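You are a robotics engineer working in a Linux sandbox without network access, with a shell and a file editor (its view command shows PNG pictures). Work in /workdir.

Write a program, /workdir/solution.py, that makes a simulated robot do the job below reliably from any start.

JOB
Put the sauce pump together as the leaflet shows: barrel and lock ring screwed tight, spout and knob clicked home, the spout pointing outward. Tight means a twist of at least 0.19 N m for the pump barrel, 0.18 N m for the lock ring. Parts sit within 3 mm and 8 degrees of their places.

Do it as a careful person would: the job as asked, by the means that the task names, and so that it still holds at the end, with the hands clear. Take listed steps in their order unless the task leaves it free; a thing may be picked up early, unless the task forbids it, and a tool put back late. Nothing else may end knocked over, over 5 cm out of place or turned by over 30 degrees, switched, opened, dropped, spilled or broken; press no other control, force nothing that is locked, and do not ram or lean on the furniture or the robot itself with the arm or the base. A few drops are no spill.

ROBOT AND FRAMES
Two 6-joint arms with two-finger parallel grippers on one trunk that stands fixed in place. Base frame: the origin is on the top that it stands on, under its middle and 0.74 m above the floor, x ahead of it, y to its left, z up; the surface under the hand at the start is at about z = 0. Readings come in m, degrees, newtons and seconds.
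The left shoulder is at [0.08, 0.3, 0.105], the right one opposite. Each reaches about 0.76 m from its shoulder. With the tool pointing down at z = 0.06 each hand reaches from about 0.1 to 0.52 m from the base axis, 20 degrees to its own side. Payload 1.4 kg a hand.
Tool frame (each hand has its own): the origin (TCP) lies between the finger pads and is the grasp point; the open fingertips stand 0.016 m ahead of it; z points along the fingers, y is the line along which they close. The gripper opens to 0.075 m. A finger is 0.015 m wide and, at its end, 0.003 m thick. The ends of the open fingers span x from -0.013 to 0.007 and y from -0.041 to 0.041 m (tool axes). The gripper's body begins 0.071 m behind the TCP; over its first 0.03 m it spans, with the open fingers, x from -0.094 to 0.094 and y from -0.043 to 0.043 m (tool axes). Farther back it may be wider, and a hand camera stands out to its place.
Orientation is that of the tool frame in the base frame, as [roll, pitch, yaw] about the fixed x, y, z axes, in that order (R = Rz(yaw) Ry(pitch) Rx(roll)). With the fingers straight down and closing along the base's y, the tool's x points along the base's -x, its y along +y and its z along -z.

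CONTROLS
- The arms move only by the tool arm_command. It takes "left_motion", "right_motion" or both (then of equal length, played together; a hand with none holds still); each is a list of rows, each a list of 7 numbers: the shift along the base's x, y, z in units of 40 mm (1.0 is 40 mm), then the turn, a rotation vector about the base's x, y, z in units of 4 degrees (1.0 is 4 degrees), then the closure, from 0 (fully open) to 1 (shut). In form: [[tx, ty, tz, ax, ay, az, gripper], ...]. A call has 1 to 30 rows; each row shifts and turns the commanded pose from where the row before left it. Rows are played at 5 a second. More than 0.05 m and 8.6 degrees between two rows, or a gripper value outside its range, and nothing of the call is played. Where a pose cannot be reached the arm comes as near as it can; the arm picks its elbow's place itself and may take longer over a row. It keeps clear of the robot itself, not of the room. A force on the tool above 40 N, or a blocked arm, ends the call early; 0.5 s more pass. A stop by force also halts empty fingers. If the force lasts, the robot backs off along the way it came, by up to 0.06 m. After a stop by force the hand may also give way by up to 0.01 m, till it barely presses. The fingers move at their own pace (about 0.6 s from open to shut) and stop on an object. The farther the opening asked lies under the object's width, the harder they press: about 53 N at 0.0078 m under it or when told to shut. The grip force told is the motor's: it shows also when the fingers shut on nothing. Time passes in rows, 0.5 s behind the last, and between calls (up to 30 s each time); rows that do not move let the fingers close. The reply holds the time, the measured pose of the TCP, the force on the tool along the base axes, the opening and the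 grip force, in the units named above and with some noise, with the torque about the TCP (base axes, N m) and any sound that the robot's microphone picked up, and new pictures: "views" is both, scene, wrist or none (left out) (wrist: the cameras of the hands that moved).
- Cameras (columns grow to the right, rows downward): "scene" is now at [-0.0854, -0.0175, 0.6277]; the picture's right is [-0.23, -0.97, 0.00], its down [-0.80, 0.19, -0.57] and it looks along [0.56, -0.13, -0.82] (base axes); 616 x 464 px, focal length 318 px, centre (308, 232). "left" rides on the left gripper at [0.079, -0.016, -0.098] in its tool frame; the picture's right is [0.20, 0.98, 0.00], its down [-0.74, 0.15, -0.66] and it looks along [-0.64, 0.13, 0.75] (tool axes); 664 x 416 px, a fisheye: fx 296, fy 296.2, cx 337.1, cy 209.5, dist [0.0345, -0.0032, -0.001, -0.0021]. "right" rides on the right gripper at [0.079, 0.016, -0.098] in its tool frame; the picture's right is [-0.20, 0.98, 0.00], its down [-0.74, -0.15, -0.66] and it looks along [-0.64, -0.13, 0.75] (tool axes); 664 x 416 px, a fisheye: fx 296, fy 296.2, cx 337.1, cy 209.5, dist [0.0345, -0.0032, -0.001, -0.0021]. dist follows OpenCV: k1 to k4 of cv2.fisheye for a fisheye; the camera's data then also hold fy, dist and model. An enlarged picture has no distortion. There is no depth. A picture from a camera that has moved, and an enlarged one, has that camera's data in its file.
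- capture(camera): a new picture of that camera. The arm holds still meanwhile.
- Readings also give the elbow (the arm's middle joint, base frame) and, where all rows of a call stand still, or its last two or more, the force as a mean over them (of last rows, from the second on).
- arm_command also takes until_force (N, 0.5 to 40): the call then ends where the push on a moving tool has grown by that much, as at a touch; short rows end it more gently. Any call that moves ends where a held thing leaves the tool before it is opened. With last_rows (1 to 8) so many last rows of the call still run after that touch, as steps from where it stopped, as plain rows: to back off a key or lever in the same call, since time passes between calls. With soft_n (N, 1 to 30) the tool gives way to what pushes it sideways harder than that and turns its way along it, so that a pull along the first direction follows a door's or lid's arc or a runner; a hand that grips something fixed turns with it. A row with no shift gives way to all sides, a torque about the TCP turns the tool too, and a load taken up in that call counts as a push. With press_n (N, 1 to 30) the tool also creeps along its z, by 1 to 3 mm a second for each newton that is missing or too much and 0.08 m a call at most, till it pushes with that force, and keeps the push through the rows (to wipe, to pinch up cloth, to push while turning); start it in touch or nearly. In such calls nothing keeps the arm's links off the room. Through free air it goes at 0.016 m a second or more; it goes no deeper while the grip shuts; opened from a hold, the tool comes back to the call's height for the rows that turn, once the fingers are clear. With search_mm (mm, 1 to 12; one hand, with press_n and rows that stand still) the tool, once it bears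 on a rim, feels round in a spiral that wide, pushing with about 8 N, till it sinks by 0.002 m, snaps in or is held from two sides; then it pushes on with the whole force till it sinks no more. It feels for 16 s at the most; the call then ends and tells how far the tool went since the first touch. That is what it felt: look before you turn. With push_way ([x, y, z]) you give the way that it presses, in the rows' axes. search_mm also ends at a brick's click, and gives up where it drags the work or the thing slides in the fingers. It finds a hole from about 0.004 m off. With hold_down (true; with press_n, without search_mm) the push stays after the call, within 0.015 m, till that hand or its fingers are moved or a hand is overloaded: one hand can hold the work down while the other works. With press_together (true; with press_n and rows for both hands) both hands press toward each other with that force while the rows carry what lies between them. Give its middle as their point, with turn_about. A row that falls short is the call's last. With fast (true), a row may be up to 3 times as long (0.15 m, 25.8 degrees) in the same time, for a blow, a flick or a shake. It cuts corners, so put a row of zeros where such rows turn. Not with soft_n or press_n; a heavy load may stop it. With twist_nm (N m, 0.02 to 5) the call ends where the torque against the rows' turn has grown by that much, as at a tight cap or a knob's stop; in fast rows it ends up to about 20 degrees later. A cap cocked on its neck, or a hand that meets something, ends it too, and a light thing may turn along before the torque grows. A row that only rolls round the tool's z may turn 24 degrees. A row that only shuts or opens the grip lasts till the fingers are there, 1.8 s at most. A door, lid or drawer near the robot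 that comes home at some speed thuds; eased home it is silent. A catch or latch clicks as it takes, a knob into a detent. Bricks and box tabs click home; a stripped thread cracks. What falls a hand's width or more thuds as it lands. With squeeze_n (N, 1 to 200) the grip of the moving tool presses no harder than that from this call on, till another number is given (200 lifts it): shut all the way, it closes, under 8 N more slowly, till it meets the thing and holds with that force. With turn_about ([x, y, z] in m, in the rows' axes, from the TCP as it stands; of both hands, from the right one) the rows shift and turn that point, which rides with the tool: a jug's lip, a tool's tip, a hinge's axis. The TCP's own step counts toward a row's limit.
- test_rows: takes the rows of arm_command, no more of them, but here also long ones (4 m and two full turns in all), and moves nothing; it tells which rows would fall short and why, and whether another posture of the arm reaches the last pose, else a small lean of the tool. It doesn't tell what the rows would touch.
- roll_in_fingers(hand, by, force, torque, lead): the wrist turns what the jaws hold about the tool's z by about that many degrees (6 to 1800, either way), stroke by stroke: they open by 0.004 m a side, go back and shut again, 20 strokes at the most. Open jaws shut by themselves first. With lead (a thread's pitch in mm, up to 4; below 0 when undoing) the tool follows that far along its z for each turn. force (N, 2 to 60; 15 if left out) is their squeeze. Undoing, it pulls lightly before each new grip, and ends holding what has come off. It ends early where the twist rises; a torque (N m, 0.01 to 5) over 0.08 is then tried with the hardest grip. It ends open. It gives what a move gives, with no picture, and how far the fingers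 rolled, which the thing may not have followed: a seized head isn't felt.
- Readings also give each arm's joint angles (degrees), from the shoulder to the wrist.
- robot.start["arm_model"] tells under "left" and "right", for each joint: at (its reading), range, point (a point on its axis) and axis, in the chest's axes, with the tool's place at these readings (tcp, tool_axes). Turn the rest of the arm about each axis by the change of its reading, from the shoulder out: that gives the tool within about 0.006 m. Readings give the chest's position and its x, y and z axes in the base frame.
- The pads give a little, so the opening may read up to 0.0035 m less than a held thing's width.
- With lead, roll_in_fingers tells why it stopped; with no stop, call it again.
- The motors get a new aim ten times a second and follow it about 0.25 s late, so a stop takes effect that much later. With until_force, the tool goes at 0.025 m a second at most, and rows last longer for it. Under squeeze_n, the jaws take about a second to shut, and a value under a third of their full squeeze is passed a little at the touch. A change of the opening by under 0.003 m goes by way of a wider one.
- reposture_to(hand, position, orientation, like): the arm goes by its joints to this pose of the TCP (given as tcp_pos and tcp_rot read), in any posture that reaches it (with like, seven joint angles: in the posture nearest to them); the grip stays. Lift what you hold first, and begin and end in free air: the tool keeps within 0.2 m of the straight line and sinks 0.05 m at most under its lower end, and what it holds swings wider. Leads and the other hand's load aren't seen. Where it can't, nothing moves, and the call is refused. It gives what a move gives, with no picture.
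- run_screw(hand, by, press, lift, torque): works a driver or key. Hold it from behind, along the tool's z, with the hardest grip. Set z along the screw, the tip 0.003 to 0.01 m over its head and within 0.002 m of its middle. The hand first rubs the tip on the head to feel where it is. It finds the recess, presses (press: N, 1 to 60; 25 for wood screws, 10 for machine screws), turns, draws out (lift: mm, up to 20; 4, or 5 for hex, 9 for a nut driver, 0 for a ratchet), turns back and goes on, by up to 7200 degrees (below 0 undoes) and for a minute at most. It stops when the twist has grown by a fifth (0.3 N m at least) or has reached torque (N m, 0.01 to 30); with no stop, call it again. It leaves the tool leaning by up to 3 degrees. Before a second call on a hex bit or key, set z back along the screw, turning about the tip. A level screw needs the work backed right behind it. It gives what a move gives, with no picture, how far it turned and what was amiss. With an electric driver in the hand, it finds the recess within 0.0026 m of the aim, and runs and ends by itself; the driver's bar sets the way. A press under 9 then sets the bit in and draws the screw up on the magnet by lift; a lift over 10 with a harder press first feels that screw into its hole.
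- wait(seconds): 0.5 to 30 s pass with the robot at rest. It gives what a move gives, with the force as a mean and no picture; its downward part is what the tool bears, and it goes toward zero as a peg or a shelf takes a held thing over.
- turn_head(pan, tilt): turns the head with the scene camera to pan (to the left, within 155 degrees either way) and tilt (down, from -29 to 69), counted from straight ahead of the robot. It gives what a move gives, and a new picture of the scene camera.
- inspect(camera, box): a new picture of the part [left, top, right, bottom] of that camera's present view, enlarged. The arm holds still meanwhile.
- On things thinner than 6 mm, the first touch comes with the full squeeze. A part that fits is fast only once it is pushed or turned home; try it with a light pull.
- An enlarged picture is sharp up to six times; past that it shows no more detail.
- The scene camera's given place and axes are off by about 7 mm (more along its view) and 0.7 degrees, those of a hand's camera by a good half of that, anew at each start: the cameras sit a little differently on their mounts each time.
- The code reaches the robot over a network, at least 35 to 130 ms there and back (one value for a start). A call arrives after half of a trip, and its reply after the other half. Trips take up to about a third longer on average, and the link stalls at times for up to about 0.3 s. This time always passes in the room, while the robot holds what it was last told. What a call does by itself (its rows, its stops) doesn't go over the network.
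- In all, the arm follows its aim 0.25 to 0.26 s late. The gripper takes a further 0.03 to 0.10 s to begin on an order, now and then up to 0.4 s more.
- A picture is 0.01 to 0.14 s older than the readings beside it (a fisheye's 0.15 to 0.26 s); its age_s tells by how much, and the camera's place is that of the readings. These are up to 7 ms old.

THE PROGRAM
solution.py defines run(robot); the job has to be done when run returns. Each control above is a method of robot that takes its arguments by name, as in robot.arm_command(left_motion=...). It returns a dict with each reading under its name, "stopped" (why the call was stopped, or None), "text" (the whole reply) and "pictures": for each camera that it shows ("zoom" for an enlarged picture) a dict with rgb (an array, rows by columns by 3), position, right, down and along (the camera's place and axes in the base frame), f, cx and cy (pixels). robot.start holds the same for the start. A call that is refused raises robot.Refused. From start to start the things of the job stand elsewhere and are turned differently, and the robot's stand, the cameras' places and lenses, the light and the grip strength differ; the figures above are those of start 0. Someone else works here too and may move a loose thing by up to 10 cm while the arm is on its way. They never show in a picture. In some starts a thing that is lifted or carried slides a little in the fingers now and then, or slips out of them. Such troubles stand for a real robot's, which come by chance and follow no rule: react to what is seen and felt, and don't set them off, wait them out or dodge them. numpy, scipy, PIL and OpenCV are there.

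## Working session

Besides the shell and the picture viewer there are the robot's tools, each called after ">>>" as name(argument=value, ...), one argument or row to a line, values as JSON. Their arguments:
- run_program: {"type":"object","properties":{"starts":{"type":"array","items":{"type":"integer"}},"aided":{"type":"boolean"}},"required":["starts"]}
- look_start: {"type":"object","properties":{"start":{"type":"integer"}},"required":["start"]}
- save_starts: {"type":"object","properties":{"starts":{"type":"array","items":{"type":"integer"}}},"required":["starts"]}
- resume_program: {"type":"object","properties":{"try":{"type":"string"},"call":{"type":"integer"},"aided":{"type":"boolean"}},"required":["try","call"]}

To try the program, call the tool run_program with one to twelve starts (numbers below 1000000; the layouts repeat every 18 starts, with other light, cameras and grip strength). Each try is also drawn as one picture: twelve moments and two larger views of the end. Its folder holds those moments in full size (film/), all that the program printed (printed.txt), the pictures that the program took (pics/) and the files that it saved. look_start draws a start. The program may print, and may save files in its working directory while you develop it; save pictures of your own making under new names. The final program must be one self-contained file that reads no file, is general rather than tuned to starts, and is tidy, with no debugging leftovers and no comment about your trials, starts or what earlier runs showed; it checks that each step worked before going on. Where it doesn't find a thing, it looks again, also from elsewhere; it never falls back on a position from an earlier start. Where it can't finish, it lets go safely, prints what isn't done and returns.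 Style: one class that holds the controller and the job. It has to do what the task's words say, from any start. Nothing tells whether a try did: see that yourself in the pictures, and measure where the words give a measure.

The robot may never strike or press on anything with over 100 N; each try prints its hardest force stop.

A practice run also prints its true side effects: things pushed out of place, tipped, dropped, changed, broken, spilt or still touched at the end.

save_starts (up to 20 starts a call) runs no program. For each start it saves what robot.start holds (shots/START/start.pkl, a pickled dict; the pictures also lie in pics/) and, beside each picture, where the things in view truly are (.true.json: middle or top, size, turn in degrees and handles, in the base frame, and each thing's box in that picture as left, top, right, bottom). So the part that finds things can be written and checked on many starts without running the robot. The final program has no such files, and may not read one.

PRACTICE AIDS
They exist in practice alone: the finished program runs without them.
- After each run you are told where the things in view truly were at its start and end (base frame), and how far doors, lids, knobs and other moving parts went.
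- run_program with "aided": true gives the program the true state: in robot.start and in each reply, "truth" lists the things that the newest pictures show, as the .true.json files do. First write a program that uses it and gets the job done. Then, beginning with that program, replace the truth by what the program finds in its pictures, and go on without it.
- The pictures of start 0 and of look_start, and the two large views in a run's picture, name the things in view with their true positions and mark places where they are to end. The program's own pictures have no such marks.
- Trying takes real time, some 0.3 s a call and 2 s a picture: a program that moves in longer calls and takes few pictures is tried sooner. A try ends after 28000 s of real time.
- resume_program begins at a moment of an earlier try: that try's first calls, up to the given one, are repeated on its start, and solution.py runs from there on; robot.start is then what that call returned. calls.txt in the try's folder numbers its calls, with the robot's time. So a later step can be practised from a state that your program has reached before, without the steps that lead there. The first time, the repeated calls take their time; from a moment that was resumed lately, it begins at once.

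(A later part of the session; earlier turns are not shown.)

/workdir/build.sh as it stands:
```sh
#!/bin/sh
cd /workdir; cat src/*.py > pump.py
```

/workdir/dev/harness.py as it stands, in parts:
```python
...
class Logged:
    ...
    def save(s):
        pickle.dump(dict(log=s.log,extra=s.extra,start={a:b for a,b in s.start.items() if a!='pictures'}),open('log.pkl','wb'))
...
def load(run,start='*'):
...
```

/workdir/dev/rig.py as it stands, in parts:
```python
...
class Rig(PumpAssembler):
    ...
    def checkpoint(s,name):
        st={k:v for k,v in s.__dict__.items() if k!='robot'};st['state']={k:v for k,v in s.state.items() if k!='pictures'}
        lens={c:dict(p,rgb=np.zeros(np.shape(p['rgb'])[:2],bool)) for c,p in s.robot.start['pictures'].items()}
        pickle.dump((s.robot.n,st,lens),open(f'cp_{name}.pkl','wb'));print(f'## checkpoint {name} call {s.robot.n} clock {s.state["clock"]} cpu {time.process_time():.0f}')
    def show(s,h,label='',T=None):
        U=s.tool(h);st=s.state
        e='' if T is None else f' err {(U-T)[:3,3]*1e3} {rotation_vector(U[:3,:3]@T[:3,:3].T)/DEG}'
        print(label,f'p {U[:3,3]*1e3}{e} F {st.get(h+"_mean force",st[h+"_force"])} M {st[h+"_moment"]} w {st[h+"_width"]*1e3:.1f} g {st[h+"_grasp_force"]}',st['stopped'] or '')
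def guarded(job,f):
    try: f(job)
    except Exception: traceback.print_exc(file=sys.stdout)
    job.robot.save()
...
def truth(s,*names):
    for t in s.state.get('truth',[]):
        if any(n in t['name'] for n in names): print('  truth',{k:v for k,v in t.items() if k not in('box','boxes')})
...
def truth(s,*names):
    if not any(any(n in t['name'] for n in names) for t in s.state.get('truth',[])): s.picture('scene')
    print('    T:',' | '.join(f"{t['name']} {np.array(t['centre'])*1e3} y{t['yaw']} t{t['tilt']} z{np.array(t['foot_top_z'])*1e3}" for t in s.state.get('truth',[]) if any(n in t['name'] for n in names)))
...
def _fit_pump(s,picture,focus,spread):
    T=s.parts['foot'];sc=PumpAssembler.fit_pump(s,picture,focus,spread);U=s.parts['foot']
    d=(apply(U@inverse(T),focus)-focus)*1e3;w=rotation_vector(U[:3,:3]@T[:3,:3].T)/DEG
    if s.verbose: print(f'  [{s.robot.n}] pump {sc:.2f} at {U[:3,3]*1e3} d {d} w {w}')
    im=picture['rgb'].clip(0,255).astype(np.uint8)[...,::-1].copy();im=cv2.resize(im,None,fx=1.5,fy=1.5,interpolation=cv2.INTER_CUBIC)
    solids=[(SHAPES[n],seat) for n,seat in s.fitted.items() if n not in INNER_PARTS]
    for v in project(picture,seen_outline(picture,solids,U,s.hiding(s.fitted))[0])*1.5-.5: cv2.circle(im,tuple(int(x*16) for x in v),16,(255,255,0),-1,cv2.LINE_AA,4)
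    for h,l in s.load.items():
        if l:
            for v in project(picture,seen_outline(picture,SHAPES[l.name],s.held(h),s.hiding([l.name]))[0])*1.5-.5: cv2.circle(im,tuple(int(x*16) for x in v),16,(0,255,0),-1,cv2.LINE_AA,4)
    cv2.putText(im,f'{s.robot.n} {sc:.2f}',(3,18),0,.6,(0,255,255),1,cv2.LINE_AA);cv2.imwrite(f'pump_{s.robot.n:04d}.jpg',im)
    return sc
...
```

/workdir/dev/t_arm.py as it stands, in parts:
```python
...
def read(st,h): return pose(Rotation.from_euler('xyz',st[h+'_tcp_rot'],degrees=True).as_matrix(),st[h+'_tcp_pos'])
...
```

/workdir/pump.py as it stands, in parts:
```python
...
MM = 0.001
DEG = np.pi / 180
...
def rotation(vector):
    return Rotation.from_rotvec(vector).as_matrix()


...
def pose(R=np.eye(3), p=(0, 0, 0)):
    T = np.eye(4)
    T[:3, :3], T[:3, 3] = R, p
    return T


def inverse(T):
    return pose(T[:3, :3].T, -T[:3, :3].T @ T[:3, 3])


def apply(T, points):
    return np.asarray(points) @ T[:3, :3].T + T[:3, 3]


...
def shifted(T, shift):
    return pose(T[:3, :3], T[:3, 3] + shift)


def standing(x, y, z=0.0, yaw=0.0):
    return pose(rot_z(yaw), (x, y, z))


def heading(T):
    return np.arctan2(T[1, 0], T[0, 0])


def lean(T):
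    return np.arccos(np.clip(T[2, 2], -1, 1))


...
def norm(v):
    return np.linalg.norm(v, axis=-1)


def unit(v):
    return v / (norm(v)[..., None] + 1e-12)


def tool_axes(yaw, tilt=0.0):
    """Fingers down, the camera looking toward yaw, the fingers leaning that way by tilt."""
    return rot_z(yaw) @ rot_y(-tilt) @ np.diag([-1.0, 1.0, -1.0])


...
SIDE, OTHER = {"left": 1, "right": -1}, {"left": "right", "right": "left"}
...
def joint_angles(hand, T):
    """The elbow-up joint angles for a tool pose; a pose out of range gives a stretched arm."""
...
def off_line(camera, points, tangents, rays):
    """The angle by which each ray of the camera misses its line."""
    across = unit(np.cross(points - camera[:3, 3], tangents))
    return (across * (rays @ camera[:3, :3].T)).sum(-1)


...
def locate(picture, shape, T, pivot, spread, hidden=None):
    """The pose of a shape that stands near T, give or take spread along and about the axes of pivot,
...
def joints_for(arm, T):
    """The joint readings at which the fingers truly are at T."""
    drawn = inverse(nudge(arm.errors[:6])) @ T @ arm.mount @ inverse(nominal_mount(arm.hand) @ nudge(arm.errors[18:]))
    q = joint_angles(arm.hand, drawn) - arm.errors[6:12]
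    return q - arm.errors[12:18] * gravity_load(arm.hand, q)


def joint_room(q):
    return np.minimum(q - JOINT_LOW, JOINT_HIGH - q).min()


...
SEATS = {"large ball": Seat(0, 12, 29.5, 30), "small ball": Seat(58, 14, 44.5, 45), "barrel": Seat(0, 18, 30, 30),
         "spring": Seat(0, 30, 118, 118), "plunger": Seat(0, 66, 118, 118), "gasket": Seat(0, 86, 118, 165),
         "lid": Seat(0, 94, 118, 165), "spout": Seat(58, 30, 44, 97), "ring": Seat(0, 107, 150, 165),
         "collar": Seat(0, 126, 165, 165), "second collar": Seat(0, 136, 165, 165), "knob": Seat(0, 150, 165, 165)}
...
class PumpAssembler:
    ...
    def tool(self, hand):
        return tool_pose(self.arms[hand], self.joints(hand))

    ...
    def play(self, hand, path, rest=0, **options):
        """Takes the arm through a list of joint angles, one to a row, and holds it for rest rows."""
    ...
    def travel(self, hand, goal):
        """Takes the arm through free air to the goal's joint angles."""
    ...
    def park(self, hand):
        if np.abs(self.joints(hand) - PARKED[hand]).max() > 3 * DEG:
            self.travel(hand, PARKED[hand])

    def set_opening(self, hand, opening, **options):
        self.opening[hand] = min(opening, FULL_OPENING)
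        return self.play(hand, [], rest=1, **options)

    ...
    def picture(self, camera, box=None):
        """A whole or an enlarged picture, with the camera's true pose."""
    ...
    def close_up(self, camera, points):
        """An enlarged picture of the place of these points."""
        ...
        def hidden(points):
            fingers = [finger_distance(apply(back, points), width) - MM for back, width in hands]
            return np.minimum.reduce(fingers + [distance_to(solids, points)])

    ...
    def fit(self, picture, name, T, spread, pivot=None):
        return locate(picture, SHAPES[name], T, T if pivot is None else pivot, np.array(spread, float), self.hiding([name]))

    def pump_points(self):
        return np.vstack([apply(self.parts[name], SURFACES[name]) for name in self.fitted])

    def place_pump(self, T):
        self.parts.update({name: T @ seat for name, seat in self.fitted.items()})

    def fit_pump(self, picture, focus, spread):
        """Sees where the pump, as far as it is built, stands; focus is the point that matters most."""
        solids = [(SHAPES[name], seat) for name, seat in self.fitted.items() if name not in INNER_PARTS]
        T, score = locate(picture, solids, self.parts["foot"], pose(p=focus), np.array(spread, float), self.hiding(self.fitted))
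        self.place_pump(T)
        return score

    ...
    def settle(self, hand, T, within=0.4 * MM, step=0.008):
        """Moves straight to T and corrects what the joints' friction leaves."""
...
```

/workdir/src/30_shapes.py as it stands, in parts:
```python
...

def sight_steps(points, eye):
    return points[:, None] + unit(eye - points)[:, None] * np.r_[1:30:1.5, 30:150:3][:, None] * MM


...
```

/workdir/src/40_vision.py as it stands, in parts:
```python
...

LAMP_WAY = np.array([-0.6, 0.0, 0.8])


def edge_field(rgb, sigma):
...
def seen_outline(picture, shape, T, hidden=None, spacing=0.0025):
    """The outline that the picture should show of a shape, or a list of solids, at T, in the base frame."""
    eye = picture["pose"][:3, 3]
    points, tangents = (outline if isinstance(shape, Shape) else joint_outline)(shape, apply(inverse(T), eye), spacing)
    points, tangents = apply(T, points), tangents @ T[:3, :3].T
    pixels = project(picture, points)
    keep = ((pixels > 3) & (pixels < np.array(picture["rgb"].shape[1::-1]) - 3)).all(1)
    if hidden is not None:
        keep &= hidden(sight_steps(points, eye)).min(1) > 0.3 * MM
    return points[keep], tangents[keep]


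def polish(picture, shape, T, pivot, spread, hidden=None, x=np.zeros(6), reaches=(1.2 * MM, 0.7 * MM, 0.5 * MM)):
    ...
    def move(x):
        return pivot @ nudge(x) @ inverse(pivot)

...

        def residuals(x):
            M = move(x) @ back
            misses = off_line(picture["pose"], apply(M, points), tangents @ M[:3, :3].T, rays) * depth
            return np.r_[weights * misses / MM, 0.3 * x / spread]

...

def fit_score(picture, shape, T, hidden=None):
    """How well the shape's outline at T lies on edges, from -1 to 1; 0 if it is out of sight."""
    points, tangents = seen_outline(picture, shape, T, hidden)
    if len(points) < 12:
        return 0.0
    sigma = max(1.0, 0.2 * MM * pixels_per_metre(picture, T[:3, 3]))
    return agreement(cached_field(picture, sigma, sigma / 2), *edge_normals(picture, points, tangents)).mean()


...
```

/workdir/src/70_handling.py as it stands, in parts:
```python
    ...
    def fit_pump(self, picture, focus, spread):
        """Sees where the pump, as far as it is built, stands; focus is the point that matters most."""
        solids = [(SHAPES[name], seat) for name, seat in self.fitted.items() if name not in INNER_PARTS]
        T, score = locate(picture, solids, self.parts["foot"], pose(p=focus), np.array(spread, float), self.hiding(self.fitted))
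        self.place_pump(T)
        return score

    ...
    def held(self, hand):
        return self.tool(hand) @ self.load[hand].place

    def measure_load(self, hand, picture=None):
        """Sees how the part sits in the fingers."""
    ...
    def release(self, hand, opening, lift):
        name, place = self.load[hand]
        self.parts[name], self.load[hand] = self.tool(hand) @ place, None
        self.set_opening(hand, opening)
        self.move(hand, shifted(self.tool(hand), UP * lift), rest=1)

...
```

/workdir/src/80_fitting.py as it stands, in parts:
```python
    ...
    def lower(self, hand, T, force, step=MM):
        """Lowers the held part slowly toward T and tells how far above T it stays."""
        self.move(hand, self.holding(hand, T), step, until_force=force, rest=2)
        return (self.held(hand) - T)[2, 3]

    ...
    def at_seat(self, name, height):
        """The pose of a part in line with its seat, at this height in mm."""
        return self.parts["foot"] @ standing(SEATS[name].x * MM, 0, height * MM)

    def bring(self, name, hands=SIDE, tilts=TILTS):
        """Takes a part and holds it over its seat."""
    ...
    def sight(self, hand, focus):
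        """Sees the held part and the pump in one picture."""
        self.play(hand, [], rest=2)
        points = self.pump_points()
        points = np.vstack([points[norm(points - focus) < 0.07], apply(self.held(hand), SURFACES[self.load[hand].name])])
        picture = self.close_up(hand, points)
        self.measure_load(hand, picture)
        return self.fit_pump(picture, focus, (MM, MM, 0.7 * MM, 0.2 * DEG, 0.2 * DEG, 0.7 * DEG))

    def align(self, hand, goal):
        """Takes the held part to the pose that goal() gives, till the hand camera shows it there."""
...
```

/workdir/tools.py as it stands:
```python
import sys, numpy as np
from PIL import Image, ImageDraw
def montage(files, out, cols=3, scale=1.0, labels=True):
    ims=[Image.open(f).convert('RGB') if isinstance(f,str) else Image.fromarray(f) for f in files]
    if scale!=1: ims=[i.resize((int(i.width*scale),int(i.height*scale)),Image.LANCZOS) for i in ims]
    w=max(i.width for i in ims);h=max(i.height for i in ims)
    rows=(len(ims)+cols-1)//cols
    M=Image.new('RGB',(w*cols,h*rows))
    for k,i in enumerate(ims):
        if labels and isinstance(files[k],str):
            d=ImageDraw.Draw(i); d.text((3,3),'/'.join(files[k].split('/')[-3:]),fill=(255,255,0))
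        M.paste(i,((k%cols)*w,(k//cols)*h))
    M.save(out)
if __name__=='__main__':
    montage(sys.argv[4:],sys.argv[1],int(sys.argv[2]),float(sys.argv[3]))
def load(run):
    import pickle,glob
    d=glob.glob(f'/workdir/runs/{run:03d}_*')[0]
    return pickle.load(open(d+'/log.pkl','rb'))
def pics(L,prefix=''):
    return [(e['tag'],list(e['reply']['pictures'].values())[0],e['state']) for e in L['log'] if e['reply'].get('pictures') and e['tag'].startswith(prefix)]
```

>>> resume_program(
  try="020_start0",
  call=421,
  aided=true,
)

```text
start 0: the program ran to its end; ended at 824 s after 40 calls; force stops 0; side effects: pump lid is still touched; picture: runs/024_start0/film.png
truly, at the start (base frame, m): valve foot middle [0.172, 0.018, 0.022], turned -99.0 degrees; large ball middle [0.241, -0.008, 0.01], turned -103.0 degrees; small ball middle [0.322, -0.217, 0.007], turned 2.0 degrees; return spring middle [0.173, -0.191, 0.018], turned -171.0 degrees; plunger middle [0.254, -0.063, 0.05], turned -151.0 degrees; lid gasket middle [0.319, 0.005, 0.004], turned 174.0 degrees; pump lid middle [0.426, 0.031, 0.007], turned -89.0 degrees; portion collar middle [0.406, -0.236, 0.005], turned -87.0 degrees; portion collar middle [0.352, -0.323, 0.005], turned 129.0 degrees; pump barrel middle [0.283, 0.142, 0.05], turned 43.0 degrees; spout tube middle [0.403, -0.129, 0.068], turned 6.0 degrees; lock ring middle [0.521, -0.269, 0.009], turned 26.0 degrees; plunger knob middle [0.273, -0.35, 0.012], turned 17.0 degrees; jet strainer middle [0.391, -0.453, 0.016], turned 90.0 degrees; jet strainer middle [0.347, -0.453, 0.016], turned 90.0 degrees; jet strainer middle [0.303, -0.453, 0.016], turned 90.0 degrees
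truly, at the end (base frame, m): valve foot middle [0.163, 0.016, 0.022], turned 78.0 degrees; plunger middle [0.158, -0.01, 0.116], turned -132.0 degrees; lid gasket middle [0.158, -0.01, 0.09], turned 155.0 degrees; pump lid middle [0.162, 0.016, 0.115], turned 73.0 degrees; portion collar middle [0.406, -0.236, 0.005], turned -87.0 degrees; portion collar middle [0.352, -0.323, 0.005], turned 129.0 degrees; pump barrel middle [0.158, -0.01, 0.068], turned -14.0 degrees; spout tube middle [0.403, -0.129, 0.068], turned 6.0 degrees; plunger knob middle [0.273, -0.35, 0.012], turned 17.0 degrees; drying block middle [0.323, -0.137, 0.017], turned -84.0 degrees
resumed at 421 drift 0.023670445707675222
  [425] pump 0.69 at [158.33  -9.64   0.  ] d [ 0.55 -0.37  0.  ] w [ 0.    0.   -1.63]
    T: valve foot [163.  16.  22.] y78.0 t0 z[ 0. 44.] | plunger [158. -10. 116.] y-132.0 t0 z[ 66. 165.] | lid gasket [158. -10.  90.] y155.0 t0 z[86. 94.] | pump barrel [158. -10.  68.] y-14.0 t0 z[ 18. 118.] | plunger knob [ 273. -350.   12.] y17.0 t0 z[ 0. 23.]
  [425] fit plunger 0.78 at [158.41  -9.89  66.04] d [ 0.08 -0.25  0.04] w [0.03 0.3  0.  ]
lid right tilt 10.0 merit [2.49 0.85]
  [429] fit lid 0.77 at [425.98  55.48  -0.  ] d [ 0.47 -0.16 -0.  ] w [ 0.    0.   -0.06]
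  [437] fit lid 0.86 at [428.07  55.73  21.62] d [-0.03  0.03 -0.47] w [ 0.14  0.04 -0.29]
over p [156.99 -10.86 198.29] F [0.2, 1.0, 0.1] M [-0.03, 0.02, 0.02] w 49.1 g 30.7 
  [441] fit lid 0.92 at [155.5   -9.76 173.32] d [-0.51  0.28 -0.93] w [-1.72 -1.51 -2.39]
  [441] pump 0.43 at [151.43  -5.51   7.74] d [-3.66  3.98  7.7 ] w [ 0.04  1.58 -2.12]
## checkpoint overlid call 441 clock 800.1 cpu 5
  [445] fit lid 0.86 at [155.04  -5.85 128.21] d [ 0.02 -0.02 -0.04] w [ 0.05  0.01 -0.  ]
  [445] pump 0.66 at [156.7   -4.99   4.44] d [ 2.4  -1.18 -3.27] w [ 0.82 -1.37  0.57]
   miss [-2.11  0.99  2.78] 1.5715980085643224
  [453] fit lid 0.85 at [157.09  -6.64 125.44] d [-0. -0. -0.] w [-0.03 -0.01 -0.01]
  [453] pump 0.66 at [157.03  -5.33   4.43] d [ 0.38 -0.21 -0.  ] w [-0.06  0.02  0.05]
   miss [-0.44  0.41  0.02] 0.24558441365841885
  [458] fit lid 0.84 at [157.69  -6.91 125.16] d [ 0.01 -0.01 -0.01] w [ 0.    0.01 -0.  ]
  [458] pump 0.67 at [157.48  -5.82   4.33] d [ 0.38 -0.28 -0.1 ] w [-0.1  -0.04  0.23]
   miss [-0.22  0.42 -0.15] 0.15446805803096403
aligned p [160.04  -8.98 150.06] F [-0.48, -0.49, -0.89] M [-0.04, 0.0, 0.01] w 49.1 g 30.3 
left 15.6 p [157.51  -7.38 136.71] F [-1.6, -2.3, -2.1] M [0.06, -0.02, -0.02] w 48.9 g 31.2 stopped in row 19 (right hand): the force on the tool changed by as much as was asked; the commanded pose now lies on the row's line, as far along as the tool got
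  [461] fit lid 0.43 at [160.64 -10.17 112.69] d [ 5.06 -4.72  0.8 ] w [ -8.42 -10.05   0.64]
  [461] pump 0.65 at [158.52  -8.45   2.57] d [ 0.67 -1.61 -1.75] w [-0.58 -0.21  0.18]
[[ 1.   -0.02  0.08 -0.  ]
 [ 0.    0.98  0.18 -0.  ]
 [-0.09 -0.18  0.98  0.11]
 [ 0.    0.    0.    1.  ]]
```

```bash
cd /workdir && rm -f tmp/a.png; python3 tools.py tmp/a.png 2 0.8 runs/024_start0/pump_0441.jpg runs/024_start0/pump_0445.jpg runs/024_start0/pump_0458.jpg runs/024_start0/pump_0461.jpg
```

```text
(no output)
```

View /workdir/tmp/a.png

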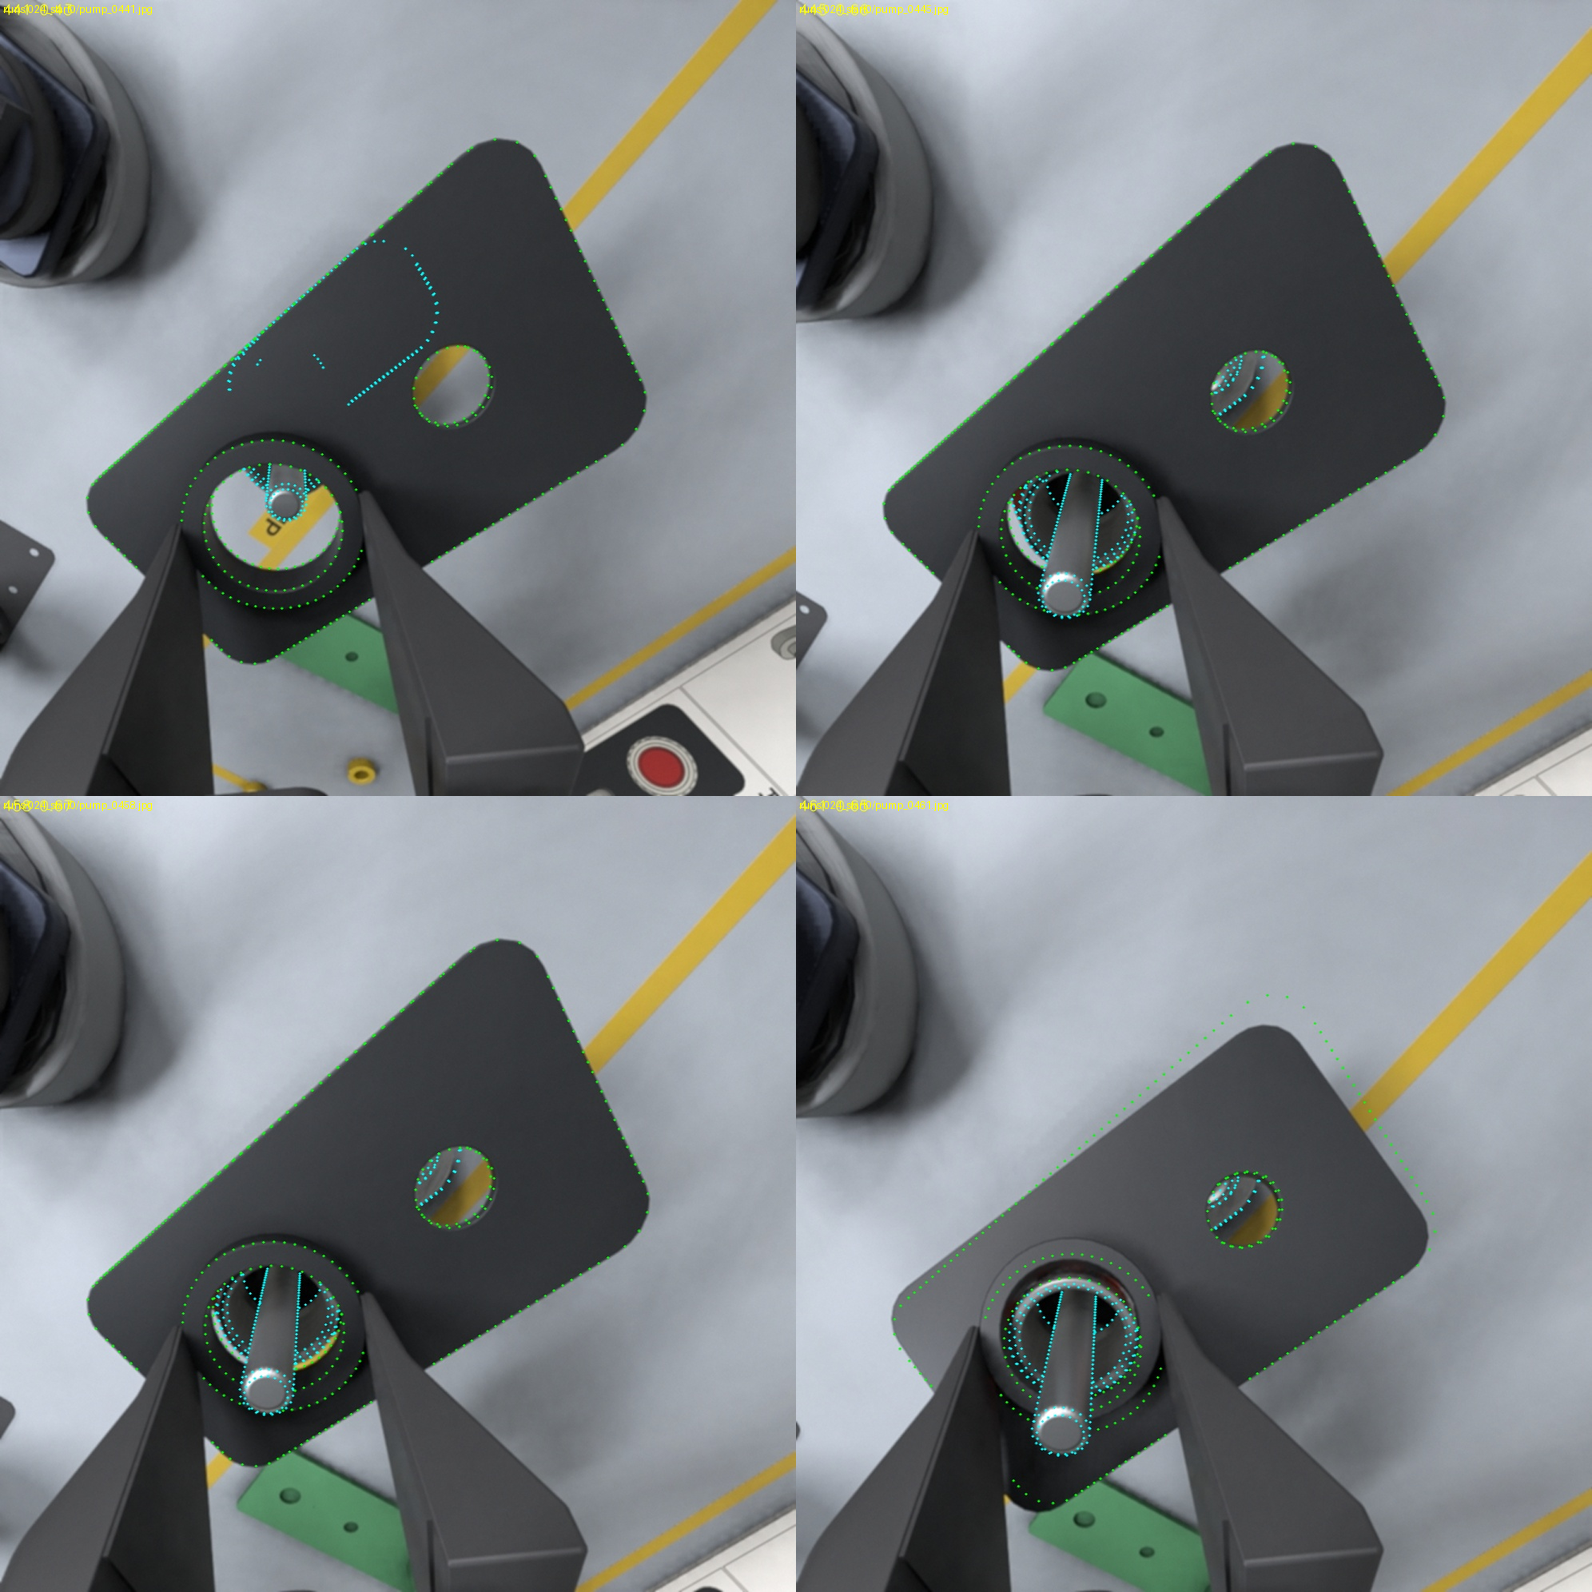

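```bash
cd /workdir && python3 - <<'E'
p='src/30_shapes.py';s=open(p).read()
s=s.replace('''def sight_steps(points, eye):
    return points[:, None] + unit(eye - points)[:, None] * np.r_[1:30:1.5, 30:150:3][:, None] * MM
''','''def sight_steps(points, eye, reach=150):
    """Points on the lines from points toward the eye, up to reach in mm."""
    return points[:, None] + unit(eye - points)[:, None] * np.r_[1:30:1.5, 30:reach:3][:, None] * MM
''')
open(p,'w').write(s)
p='src/40_vision.py';s=open(p).read()
s=s.replace("keep &= hidden(sight_steps(points, eye)).min(1) > 0.3 * MM","keep[keep] = hidden(sight_steps(points[keep], eye, 260)).min(1) > 0.3 * MM")
a=s.index('        def residuals(x):\n            M = move(x)');b=s.index('def fit_score')
s=s[:a]+'''        def misses(x):
            M = move(x) @ back
            return off_line(picture["pose"], apply(M, points), tangents @ M[:3, :3].T, rays) * depth

        trust = weights ** 2 * min(0.25, 15 / len(points)) / EDGE_DOUBT ** 2
        slopes = np.stack([(misses(x + 0.01 * step) - misses(x)) / 0.01 for step in np.diag(spread)])
        for _ in range(5):
            left = misses(x)
            weighted = slopes * trust / (1 + (left / (0.3 * reach)) ** 2)
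            x = x - spread * np.linalg.solve(weighted @ slopes.T + np.eye(6), weighted @ left + x / spread)
    return x


'''+s[b:]
s=s.replace("LAMP_WAY = np.array([-0.6, 0.0, 0.8])\n","LAMP_WAY = np.array([-0.6, 0.0, 0.8])\nEDGE_DOUBT = 0.1 * MM\n")
open(p,'w').write(s)
E
sh build.sh; cat > solution.py <<'E'
import sys; sys.path.insert(0,'/workdir/dev')
from rig import *
def scene(j):
    for h in SIDE: j.park(h)
    F=j.parts['foot'];j.place_pump(standing(*F[:2,3],0,heading(F)))
    p=j.close_up('scene',j.pump_points());j.fit_pump(p,j.parts['foot'][:3,3],(3*MM,3*MM,0,0,0,3*DEG));return p
def go(j):
    j.fitted={'foot':np.eye(4),**{n:standing(0,0,SEATS[n].height*MM) for n in ('barrel','spring','plunger','gasket')}}
    j.play('left',[],rest=1);j.play('right',[],rest=1)
    p=scene(j);j.truth('foot','barrel','plunger','gasket')
    T=j.parts['plunger'];T,sc=j.fit(p,'plunger',T,(.3*MM,.3*MM,.3*MM,2*DEG,2*DEG,0));j.fitted['plunger']=inverse(j.parts['foot'])@T
    F=j.parts['foot']
    for h in SIDE:
        j.set_opening(h,.07)
        for z,tilt in ((.145,0),(.145,10),(.19,15)):
            for dy in (-50,0,50):
                T=pose(tool_axes((-SIDE[h]*70+dy)*DEG,tilt*DEG),F[:3,3]+(0,0,z));q=joints_for(j.arms[h],T)
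                if joint_room(q)<DEG: continue
                j.place_pump(F)
                try: j.travel(h,q)
                except Trouble as e: print(e);continue
                j.play(h,[],rest=2);f=T[:3,3]-(0,0,.025);pts=j.pump_points()
                print(h,z,tilt,dy,end='');j.fit_pump(j.close_up(h,pts[norm(pts-f)<.1]),f,(1.5*MM,1.5*MM,1.5*MM,.2*DEG,.2*DEG,.7*DEG))
        j.place_pump(F);j.park(h)
def run(robot): guarded(Rig(robot,(20,'gasket')),go)
E
python3 -c "import solution"
```

```text
(no output)
```

>>> resume_program(
  try="020_start0",
  call=421,
  aided=true,
)

```text
start 0: the program ran to its end; ended at 897 s after 66 calls; force stops 0; side effects: none; picture: runs/025_start0/film.png
truly, at the start (base frame, m): valve foot middle [0.172, 0.018, 0.022], turned -99.0 degrees; large ball middle [0.241, -0.008, 0.01], turned -103.0 degrees; small ball middle [0.322, -0.217, 0.007], turned 2.0 degrees; return spring middle [0.173, -0.191, 0.018], turned -171.0 degrees; plunger middle [0.254, -0.063, 0.05], turned -151.0 degrees; lid gasket middle [0.319, 0.005, 0.004], turned 174.0 degrees; pump lid middle [0.426, 0.031, 0.007], turned -89.0 degrees; portion collar middle [0.406, -0.236, 0.005], turned -87.0 degrees; portion collar middle [0.352, -0.323, 0.005], turned 129.0 degrees; pump barrel middle [0.283, 0.142, 0.05], turned 43.0 degrees; spout tube middle [0.403, -0.129, 0.068], turned 6.0 degrees; lock ring middle [0.521, -0.269, 0.009], turned 26.0 degrees; plunger knob middle [0.273, -0.35, 0.012], turned 17.0 degrees; jet strainer middle [0.391, -0.453, 0.016], turned 90.0 degrees; jet strainer middle [0.347, -0.453, 0.016], turned 90.0 degrees; jet strainer middle [0.303, -0.453, 0.016], turned 90.0 degrees
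truly, at the end (base frame, m): valve foot middle [0.163, 0.016, 0.022], turned 78.0 degrees; small ball middle [0.17, 0.047, 0.025], turned 70.0 degrees; plunger middle [0.158, -0.01, 0.116], turned -132.0 degrees; lid gasket middle [0.158, -0.01, 0.09], turned 155.0 degrees; pump lid middle [0.426, 0.031, 0.007], turned -89.0 degrees; portion collar middle [0.406, -0.236, 0.005], turned -87.0 degrees; portion collar middle [0.352, -0.323, 0.005], turned 129.0 degrees; pump barrel middle [0.158, -0.01, 0.068], turned -14.0 degrees; spout tube middle [0.403, -0.129, 0.068], turned 6.0 degrees; lock ring middle [0.521, -0.269, 0.009], turned 26.0 degrees; plunger knob middle [0.273, -0.35, 0.012], turned 17.0 degrees; jet strainer middle [0.259, -0.497, 0.016], turned 90.0 degrees; jet strainer middle [0.259, -0.453, 0.016], turned 90.0 degrees; spray header middle [0.305, -0.72, 0.02], turned -90.0 degrees; jet strainer middle [0.303, -0.497, 0.016], turned 90.0 degrees; jet strainer middle [0.303, -0.453, 0.016], turned 90.0 degrees
resumed at 421 drift 0.023670445707675222
  [425] pump 0.69 at [158.34  -9.63   0.  ] d [ 0.55 -0.36  0.  ] w [ 0.   0.  -1.6]
    T: valve foot [163.  16.  22.] y78.0 t0 z[ 0. 44.] | plunger [158. -10. 116.] y-132.0 t0 z[ 66. 165.] | lid gasket [158. -10.  90.] y155.0 t0 z[86. 94.] | pump barrel [158. -10.  68.] y-14.0 t0 z[ 18. 118.] | plunger knob [ 273. -350.   12.] y17.0 t0 z[ 0. 23.]
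  [425] fit plunger 0.78 at [158.4   -9.86  66.04] d [ 0.06 -0.23  0.04] w [0.05 0.31 0.  ]
left 0.145 0 -50  [430] pump 0.78 at [158.59 -10.13  -0.22] d [ 0.25 -0.53 -0.22] w [ 0.01 -0.   -0.01]
left 0.145 0 0  [433] pump 0.78 at [158.43  -9.2   -0.38] d [ 0.01  0.35 -0.38] w [ 0.04 -0.04  0.05]
left 0.145 0 50  [436] pump 0.73 at [158.24  -9.28   0.07] d [-0.13  0.34  0.07] w [ 0.   -0.01 -0.06]
left 0.145 10 -50  [439] pump 0.77 at [157.18 -10.01  -0.07] d [-1.04 -0.41 -0.07] w [ 0.01  0.05 -0.28]
left 0.145 10 0  [442] pump 0.77 at [158.89  -9.78  -0.28] d [ 0.36 -0.14 -0.28] w [-0.01 -0.1   0.06]
left 0.145 10 50  [445] pump 0.75 at [158.46  -9.05  -0.01] d [ 0.01  0.52 -0.01] w [ 0.03 -0.05 -0.07]
left 0.19 15 -50  [448] pump 0.80 at [157.12  -9.94  -0.04] d [-0.82 -0.39 -0.04] w [0.03 0.14 0.02]
left 0.19 15 0  [451] pump 0.72 at [158.43  -9.39  -0.01] d [-0.07  0.15 -0.01] w [ 0.03 -0.05  0.01]
left 0.19 15 50  [454] pump 0.75 at [158.79  -8.99   0.03] d [0.17 0.62 0.03] w [ 0.01 -0.1  -0.17]
right 0.145 0 -50  [461] pump 0.71 at [157.2   -9.15   0.28] d [-1.1   0.45  0.28] w [ 0.02  0.02 -0.08]
right 0.145 0 0  [464] pump 0.73 at [157.32  -9.71  -0.39] d [-1.35 -0.03 -0.39] w [-0.02 -0.16 -0.02]
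right 0.145 0 50  [467] pump 0.72 at [157.74  -9.85   0.12] d [-0.75 -0.39  0.12] w [ 0.08 -0.07 -0.  ]
right 0.145 10 -50  [470] pump 0.73 at [158.19  -9.99   0.16] d [-0.21 -0.32  0.16] w [-0.02 -0.03 -0.32]
right 0.145 10 0  [473] pump 0.76 at [156.91  -9.84   0.02] d [-1.57 -0.28  0.02] w [ 0.03 -0.07 -0.01]
right 0.145 10 50  [476] pump 0.74 at [157.63 -10.13  -0.07] d [-0.79 -0.71 -0.07] w [ 0.1  -0.04  0.11]
right 0.19 15 -50  [479] pump 0.73 at [157.48  -9.93   0.16] d [-0.94 -0.21  0.16] w [-0.03 -0.03 -0.29]
right 0.19 15 0  [482] pump 0.76 at [157.71 -10.56   0.17] d [-0.85 -1.03  0.17] w [ 0.04 -0.08 -0.22]
right 0.19 15 50  [485] pump 0.75 at [157.71 -10.56   0.24] d [-0.66 -1.16  0.24] w [ 0.08 -0.01  0.15]
```

```bash
cd /workdir && python3 - <<'E'
p='src/70_handling.py';s=open(p).read()
s=s.replace('''locate(picture, solids, self.parts["foot"], pose(p=focus)''','''locate(picture, solids, self.site, pose(p=focus)''')
open(p,'w').write(s)
p='src/80_fitting.py';s=open(p).read()
s=s.replace("(MM, MM, 0.7 * MM, 0.2 * DEG, 0.2 * DEG, 0.7 * DEG)","(MM, MM, 0.3 * MM, 0.1 * DEG, 0.1 * DEG, 0.3 * DEG)")
open(p,'w').write(s)
p='dev/rig.py';s=open(p).read()
s=s.replace("T=s.parts['foot'];sc=PumpAssembler.fit_pump","T=s.site;sc=PumpAssembler.fit_pump")
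s+='''
def scene(j,*names):
    for h in SIDE: j.park(h)
    j.place_pump(j.site)
    p=j.close_up('scene',j.pump_points());j.fit_pump(p,j.site[:3,3],(3*MM,3*MM,0,0,0,3*DEG));j.site=j.parts['foot']
    if names: j.truth(*names)
    return p
'''
open(p,'w').write(s)
E
sh build.sh; cat > solution.py <<'E'
import sys; sys.path.insert(0,'/workdir/dev')
from rig import *
def go(j):
    j.site=j.parts['foot'];j.fitted={'foot':np.eye(4),**{n:standing(0,0,SEATS[n].height*MM) for n in ('barrel','spring','plunger','gasket')}}
    j.play('left',[],rest=1);j.play('right',[],rest=1)
    p=scene(j)
    T=j.parts['plunger'];T,sc=j.fit(p,'plunger',T,(.3*MM,.3*MM,.3*MM,2*DEG,2*DEG,0));j.fitted['plunger']=inverse(j.parts['foot'])@T
    n='lid';h,put=j.bring(n);j.show(h,'over')
    j.measure_load(h)
    j.align(h,lambda:j.at_seat(n,121));j.show(h,'aligned')
    left=j.lower(h,j.at_seat(n,92),6);j.show(h,f'left {left*1e3:.1f}')
    j.sight(h,j.at_seat(n,100)[:3,3]);print(inverse(j.parts['foot'])@j.held(h))
    if left<6*MM:
        j.release(h,put.opening,.07);j.fitted[n]=standing(0,0,.094);p=scene(j,'foot','barrel','plunger','gasket','lid')
        T,sc=j.fit(p,n,j.parts[n],(.3*MM,.3*MM,MM,DEG,DEG,3*DEG));j.fitted[n]=inverse(j.site)@T;j.place_pump(j.site)
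        j.checkpoint('lid')
def run(robot): guarded(Rig(robot,(20,'gasket')),go)
E
python3 -c "import solution"
```

```text
(no output)
```

>>> resume_program(
  try="020_start0",
  call=421,
  aided=true,
)

```text
start 0: the program ran to its end; ended at 811 s after 30 calls; force stops 0; side effects: pump lid is still touched; picture: runs/026_start0/film.png
truly, at the start (base frame, m): valve foot middle [0.172, 0.018, 0.022], turned -99.0 degrees; large ball middle [0.241, -0.008, 0.01], turned -103.0 degrees; small ball middle [0.322, -0.217, 0.007], turned 2.0 degrees; return spring middle [0.173, -0.191, 0.018], turned -171.0 degrees; plunger middle [0.254, -0.063, 0.05], turned -151.0 degrees; lid gasket middle [0.319, 0.005, 0.004], turned 174.0 degrees; pump lid middle [0.426, 0.031, 0.007], turned -89.0 degrees; portion collar middle [0.406, -0.236, 0.005], turned -87.0 degrees; portion collar middle [0.352, -0.323, 0.005], turned 129.0 degrees; pump barrel middle [0.283, 0.142, 0.05], turned 43.0 degrees; spout tube middle [0.403, -0.129, 0.068], turned 6.0 degrees; lock ring middle [0.521, -0.269, 0.009], turned 26.0 degrees; plunger knob middle [0.273, -0.35, 0.012], turned 17.0 degrees; jet strainer middle [0.391, -0.453, 0.016], turned 90.0 degrees; jet strainer middle [0.347, -0.453, 0.016], turned 90.0 degrees; jet strainer middle [0.303, -0.453, 0.016], turned 90.0 degrees
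truly, at the end (base frame, m): valve foot middle [0.163, 0.016, 0.022], turned 78.0 degrees; plunger middle [0.158, -0.01, 0.116], turned -132.0 degrees; lid gasket middle [0.158, -0.01, 0.09], turned 155.0 degrees; pump lid middle [0.161, 0.014, 0.125], turned 78.0 degrees; portion collar middle [0.406, -0.236, 0.005], turned -87.0 degrees; portion collar middle [0.352, -0.323, 0.005], turned 129.0 degrees; pump barrel middle [0.158, -0.01, 0.068], turned -14.0 degrees; spout tube middle [0.403, -0.129, 0.068], turned 6.0 degrees; plunger knob middle [0.273, -0.35, 0.012], turned 17.0 degrees; drying block middle [0.323, -0.137, 0.017], turned -84.0 degrees
resumed at 421 drift 0.023670445707675222
  [425] pump 0.69 at [158.33  -9.63   0.  ] d [ 0.55 -0.36  0.  ] w [ 0.   0.  -1.6]
  [425] fit plunger 0.78 at [158.39  -9.85  66.04] d [ 0.06 -0.22  0.04] w [0.05 0.32 0.  ]
lid right tilt 10.0 merit [2.49 0.85]
  [429] fit lid 0.77 at [426.18  55.75  -0.  ] d [0.67 0.11 0.  ] w [ 0.    0.   -0.11]
  [440] fit lid 0.86 at [424.98  57.13  22.38] d [-1.11  0.69 -0.29] w [ 0.17 -0.08 -0.09]
over p [157.84 -11.93 195.93] F [1.5, 1.9, -0.5] M [-0.04, 0.0, 0.03] w 49.1 g 30.6 
  [443] fit lid 0.93 at [157.1  -11.39 174.18] d [-0.12 -0.06 -0.11] w [-0.   -0.01  0.05]
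  [448] fit lid 0.85 at [157.93  -9.66 121.19] d [-0.   -0.05 -0.03] w [0.11 0.05 0.01]
  [448] pump 0.75 at [157.82  -9.26   0.07] d [-0.49  0.3   0.07] w [0.03 0.01 0.03]
   miss [ 0.09 -0.34  0.11] 0.25015425356428533
aligned p [158.78 -10.2  142.96] F [0.83, 1.07, -0.13] M [0.02, 0.0, 0.03] w 49.1 g 30.9 
left 26.3 p [157.35 -10.58 140.17] F [-0.9, -1.5, -0.7] M [0.01, 0.0, -0.03] w 49.1 g 31.0 stopped in row 6 (right hand): the force on the tool changed by as much as was asked; the commanded pose now lies on the row's line, as far along as the tool got
  [451] fit lid 0.85 at [156.45 -10.09 118.38] d [-0.01 -0.   -0.03] w [ 0.02 -0.01  0.01]
  [451] pump 0.74 at [158.07  -9.19   0.07] d [-0.28  0.36  0.07] w [ 0.04 -0.01 -0.04]
[[ 1.   -0.    0.   -0.  ]
 [ 0.    1.   -0.01  0.  ]
 [-0.    0.01  1.    0.12]
 [ 0.    0.    0.    1.  ]]
```

```bash
cd /workdir && cat > dev/t_servo.py <<'E'
import sys;sys.path[:0]=['/workdir','/workdir/dev']
from rig import *
from harness import load
L=load(int(sys.argv[1]));h=sys.argv[2];a,b=int(sys.argv[3]),int(sys.argv[4])
def rd(st): return pose(Rotation.from_euler("xyz",st[h+"_tcp_rot"],degrees=True).as_matrix(),st[h+"_tcp_pos"])
prev=L['start']
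for e in L['log']:
    if e['name']=='arm_command' and h+'_motion' in e['args'] and a<=e['n']<=b:
        A=rd(prev);C=A.copy()
        for r in e['args'][h+'_motion']: C=pose(rotation(np.array(r[3:6])*4*DEG)@C[:3,:3],C[:3,3]+np.array(r[:3])*.04)
        B=rd(e['state']);q=joint_angles(h,A)
        print(e['n'],len(e['args'][h+'_motion']),'cmd',(joint_angles(h,C)-q)/DEG,'got',(joint_angles(h,B)-q)/DEG,'err mm',(B-C)[:3,3]*1e3,'S' if e['state']['stopped'] else '')
    prev=e['state']
E
python3 dev/t_servo.py 26 right 430 460; python3 dev/t_servo.py 24 right 440 460
```

```text
430 1 cmd [ 0.22  0.19 -0.66  0.44  0.16  0.4 ] got [ 0.28  0.09 -0.64  0.38  0.1   0.14] err mm [-0.23  0.86  0.72] 
431 3 cmd [-0.02 -0.13  5.69 -5.4   0.06  0.31] got [ 0.13 -0.22  5.51 -4.96  0.17  0.77] err mm [-1.43 -0.34  1.52] 
432 1 cmd [-0.15  0.08  0.18 -0.44 -0.12 -0.46] got [ 0.02  0.45 -0.7   0.06  0.1   0.08] err mm [-0.23  1.16  1.12] 
433 1 cmd [-0.17 -0.37  0.88 -0.5  -0.21 -0.53] got [-0.21 -0.78  2.05 -1.39 -0.05 -0.62] err mm [ 0.27 -1.04 -1.58] 
434 1 cmd [ 0.04  0.41 -1.17  0.89 -0.16  0.09] got [-0.    0.53 -1.82  1.31 -0.3   0.02] err mm [0.47 0.56 1.72] 
435 1 cmd [ 0.05 -0.12  0.64 -0.42  0.14  0.06] got [-0.04  0.17  0.25 -0.13  0.02  0.01] err mm [ 0.37 -0.34 -0.88] 
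436 1 cmd [ 0.09 -0.29  0.39 -0.3   0.12  0.05] got [ 0.05  0.09 -0.29  0.11 -0.    0.03] err mm [ 0.37  0.46 -0.28] 
437 1 cmd [0. 0. 0. 0. 0. 0.] got [ 0.15 -0.02  0.18 -0.16  0.1   0.04] err mm [-0.8  0.7 -0.5] 
438 2 cmd [0. 0. 0. 0. 0. 0.] got [0. 0. 0. 0. 0. 0.] err mm [0. 0. 0.] 
439 4 cmd [-0.04  0.26 -5.76  5.49 -0.   -0.04] got [-0.   -0.24 -4.71  4.74 -0.02 -0.04] err mm [-0.49  0.01 -0.51] 
441 30 cmd [  4.98 -43.59  23.04  10.92 -17.79 177.49] got [  4.66 -43.39  23.01  11.07 -17.51 176.89] err mm [ 2.38 -1.52 -1.6 ] 
442 7 cmd [ 0.66 -8.04 19.01 -1.98 -2.22 21.32] got [ 1.18 -8.73 19.62 -2.31 -2.32 21.83] err mm [-3.53 -0.12  0.85] 
444 7 cmd [  0.1   -1.18  13.45 -12.37  -0.1    0.48] got [ -0.09  -1.05  13.55 -12.53   0.13   0.3 ] err mm [ 1.65 -0.41 -1.32] 
445 1 cmd [ 0.19 -0.13 -0.1   0.16 -0.23  0.19] got [-0.08 -0.   -0.26  0.29 -0.32 -0.06] err mm [ 1.15 -0.31  0.18] 
446 1 cmd [ 0.27 -0.13  0.16 -0.13  0.1   0.25] got [ 0.21 -0.1   0.13 -0.08 -0.09  0.12] err mm [-0.25 -0.01  0.18] 
447 2 cmd [0. 0. 0. 0. 0. 0.] got [ 0.02 -0.01  0.01 -0.    0.    0.02] err mm [-0.1  0.   0. ] 
449 30 cmd [ 0.31  0.25  6.28 -6.59  0.26  0.36] got [ 0.26 -0.05  0.65 -0.42  0.07  0.22] err mm [-1.04 -1.29 26.24] S
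450 2 cmd [0. 0. 0. 0. 0. 0.] got [-0.05 -0.02  0.05 -0.05 -0.1  -0.04] err mm [0. 0. 0.] 
440 2 cmd [0. 0. 0. 0. 0. 0.] got [0. 0. 0. 0. 0. 0.] err mm [0. 0. 0.] 
442 6 cmd [ -1.52  -0.65  12.1  -10.94  -3.7   -1.45] got [ -1.83  -0.59  11.82 -10.7   -3.38  -1.48] err mm [ 2.44 -0.82  0.54] 
443 1 cmd [ 0.31 -0.06  0.28 -0.24 -0.31  0.03] got [ 0.32  0.02  0.25 -0.22 -0.22  0.01] err mm [ 0.24 -0.02 -0.36] 
444 2 cmd [0. 0. 0. 0. 0. 0.] got [-0.01 -0.02  0.04 -0.02 -0.   -0.01] err mm [ 0.  -0.1 -0.1] 
446 1 cmd [-0.08 -1.08  1.62 -1.82  0.65 -0.65] got [-0.14 -0.97  1.53 -1.87  0.15 -0.62] err mm [-0.51  1.07  0.56] 
447 1 cmd [ 0.06 -0.11  0.08  0.05  0.5  -0.03] got [ 0.11 -0.11 -0.13  0.2   0.51 -0.2 ] err mm [-0.21  0.17  0.96] 
448 1 cmd [-0.05 -0.    0.22 -0.15 -0.01  0.17] got [0.13 0.11 0.04 0.04 0.07 0.08] err mm [-0.81  0.17  0.06] 
449 1 cmd [-0.18 -0.11  0.17 -0.18 -0.08  0.09] got [-0.2  -0.14  0.41 -0.44 -0.06  0.23] err mm [ 0.29  0.07 -0.94] 
450 1 cmd [ 0.02  0.03 -0.24  0.25 -0.02 -0.14] got [ 0.1  -0.2   0.16  0.02  0.01  0.1 ] err mm [-0.61 -0.43 -0.74] 
451 1 cmd [-0.08  0.23 -0.4   0.23 -0.03 -0.25] got [-0.04  0.12 -0.3   0.07 -0.   -0.41] err mm [-0.11  0.07  0.06] 
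452 2 cmd [0. 0. 0. 0. 0. 0.] got [ 0.02 -0.02  0.02 -0.03  0.01  0.12] err mm [0.  0.1 0. ] 
454 1 cmd [-0.15  0.2  -0.19  0.27 -0.06 -0.12] got [-0.26  0.17 -0.26  0.4  -0.07 -0.12] err mm [ 0.38 -0.42  0.4 ] 
455 1 cmd [ 0.11  0.02  0.07 -0.14  0.02  0.  ] got [ 0.11  0.   -0.06 -0.04  0.02  0.03] err mm [0.08 0.08 0.7 ] 
456 1 cmd [ 0.    0.02  0.13 -0.09 -0.01 -0.03] got [-0.03  0.2   0.01 -0.   -0.05 -0.07] err mm [ 0.18  0.18 -0.3 ] 
457 2 cmd [0. 0. 0. 0. 0. 0.] got [0. 0. 0. 0. 0. 0.] err mm [0. 0. 0.] 
459 30 cmd [ 0.14  0.14  6.37 -6.57  0.13 -0.08] got [ 0.17 -0.06  3.38 -3.53 -0.9  -0.32] err mm [-2.6   1.39 15.5 ] S
460 2 cmd [0. 0. 0. 0. 0. 0.] got [-0.1  -0.01 -0.03  0.06  0.1  -0.01] err mm [ 0.7 -0.4  0. ] 
```

```bash
cd /workdir && cat >> dev/rig.py <<'E'
def guarded(job,f):
    try: f(job)
    except Exception: traceback.print_exc(file=sys.stdout)
    job.checkpoint('end');job.robot.save()
E
cat > solution.py <<'E'
import sys; sys.path.insert(0,'/workdir/dev')
from rig import *
def go(j):
    j.site=j.parts['foot'];j.fitted={'foot':np.eye(4),**{n:standing(0,0,SEATS[n].height*MM) for n in ('barrel','spring','plunger','gasket')}}
    j.play('left',[],rest=1);j.play('right',[],rest=1);j.verbose=False
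    p=scene(j)
    T=j.parts['plunger'];T,sc=j.fit(p,'plunger',T,(.3*MM,.3*MM,.3*MM,2*DEG,2*DEG,0));j.fitted['plunger']=inverse(j.parts['foot'])@T
    n='lid';h,put=j.bring(n);j.show(h,'over')
    j.measure_load(h)
    j.align(h,lambda:j.at_seat(n,121));j.show(h,'aligned');j.checkpoint('aligned');j.verbose=True
    j.settle(h,shifted(j.tool(h),(.002,.0,0)))
    r=j.play(h,[],rest=2,press_n=6,search_mm=4,push_way=[0,0,-1]);print(r['text'][:700]);j.show(h,'searched')
    j.sight(h,j.at_seat(n,100)[:3,3]);print((inverse(j.parts['foot'])@j.held(h))[:3,3]*1e3,lean(j.held(h))/DEG)
    j.truth('foot','barrel','lid')
def run(robot): guarded(Rig(robot,(20,'gasket')),go)
E
python3 -c "import solution"
```

```text
(no output)
```

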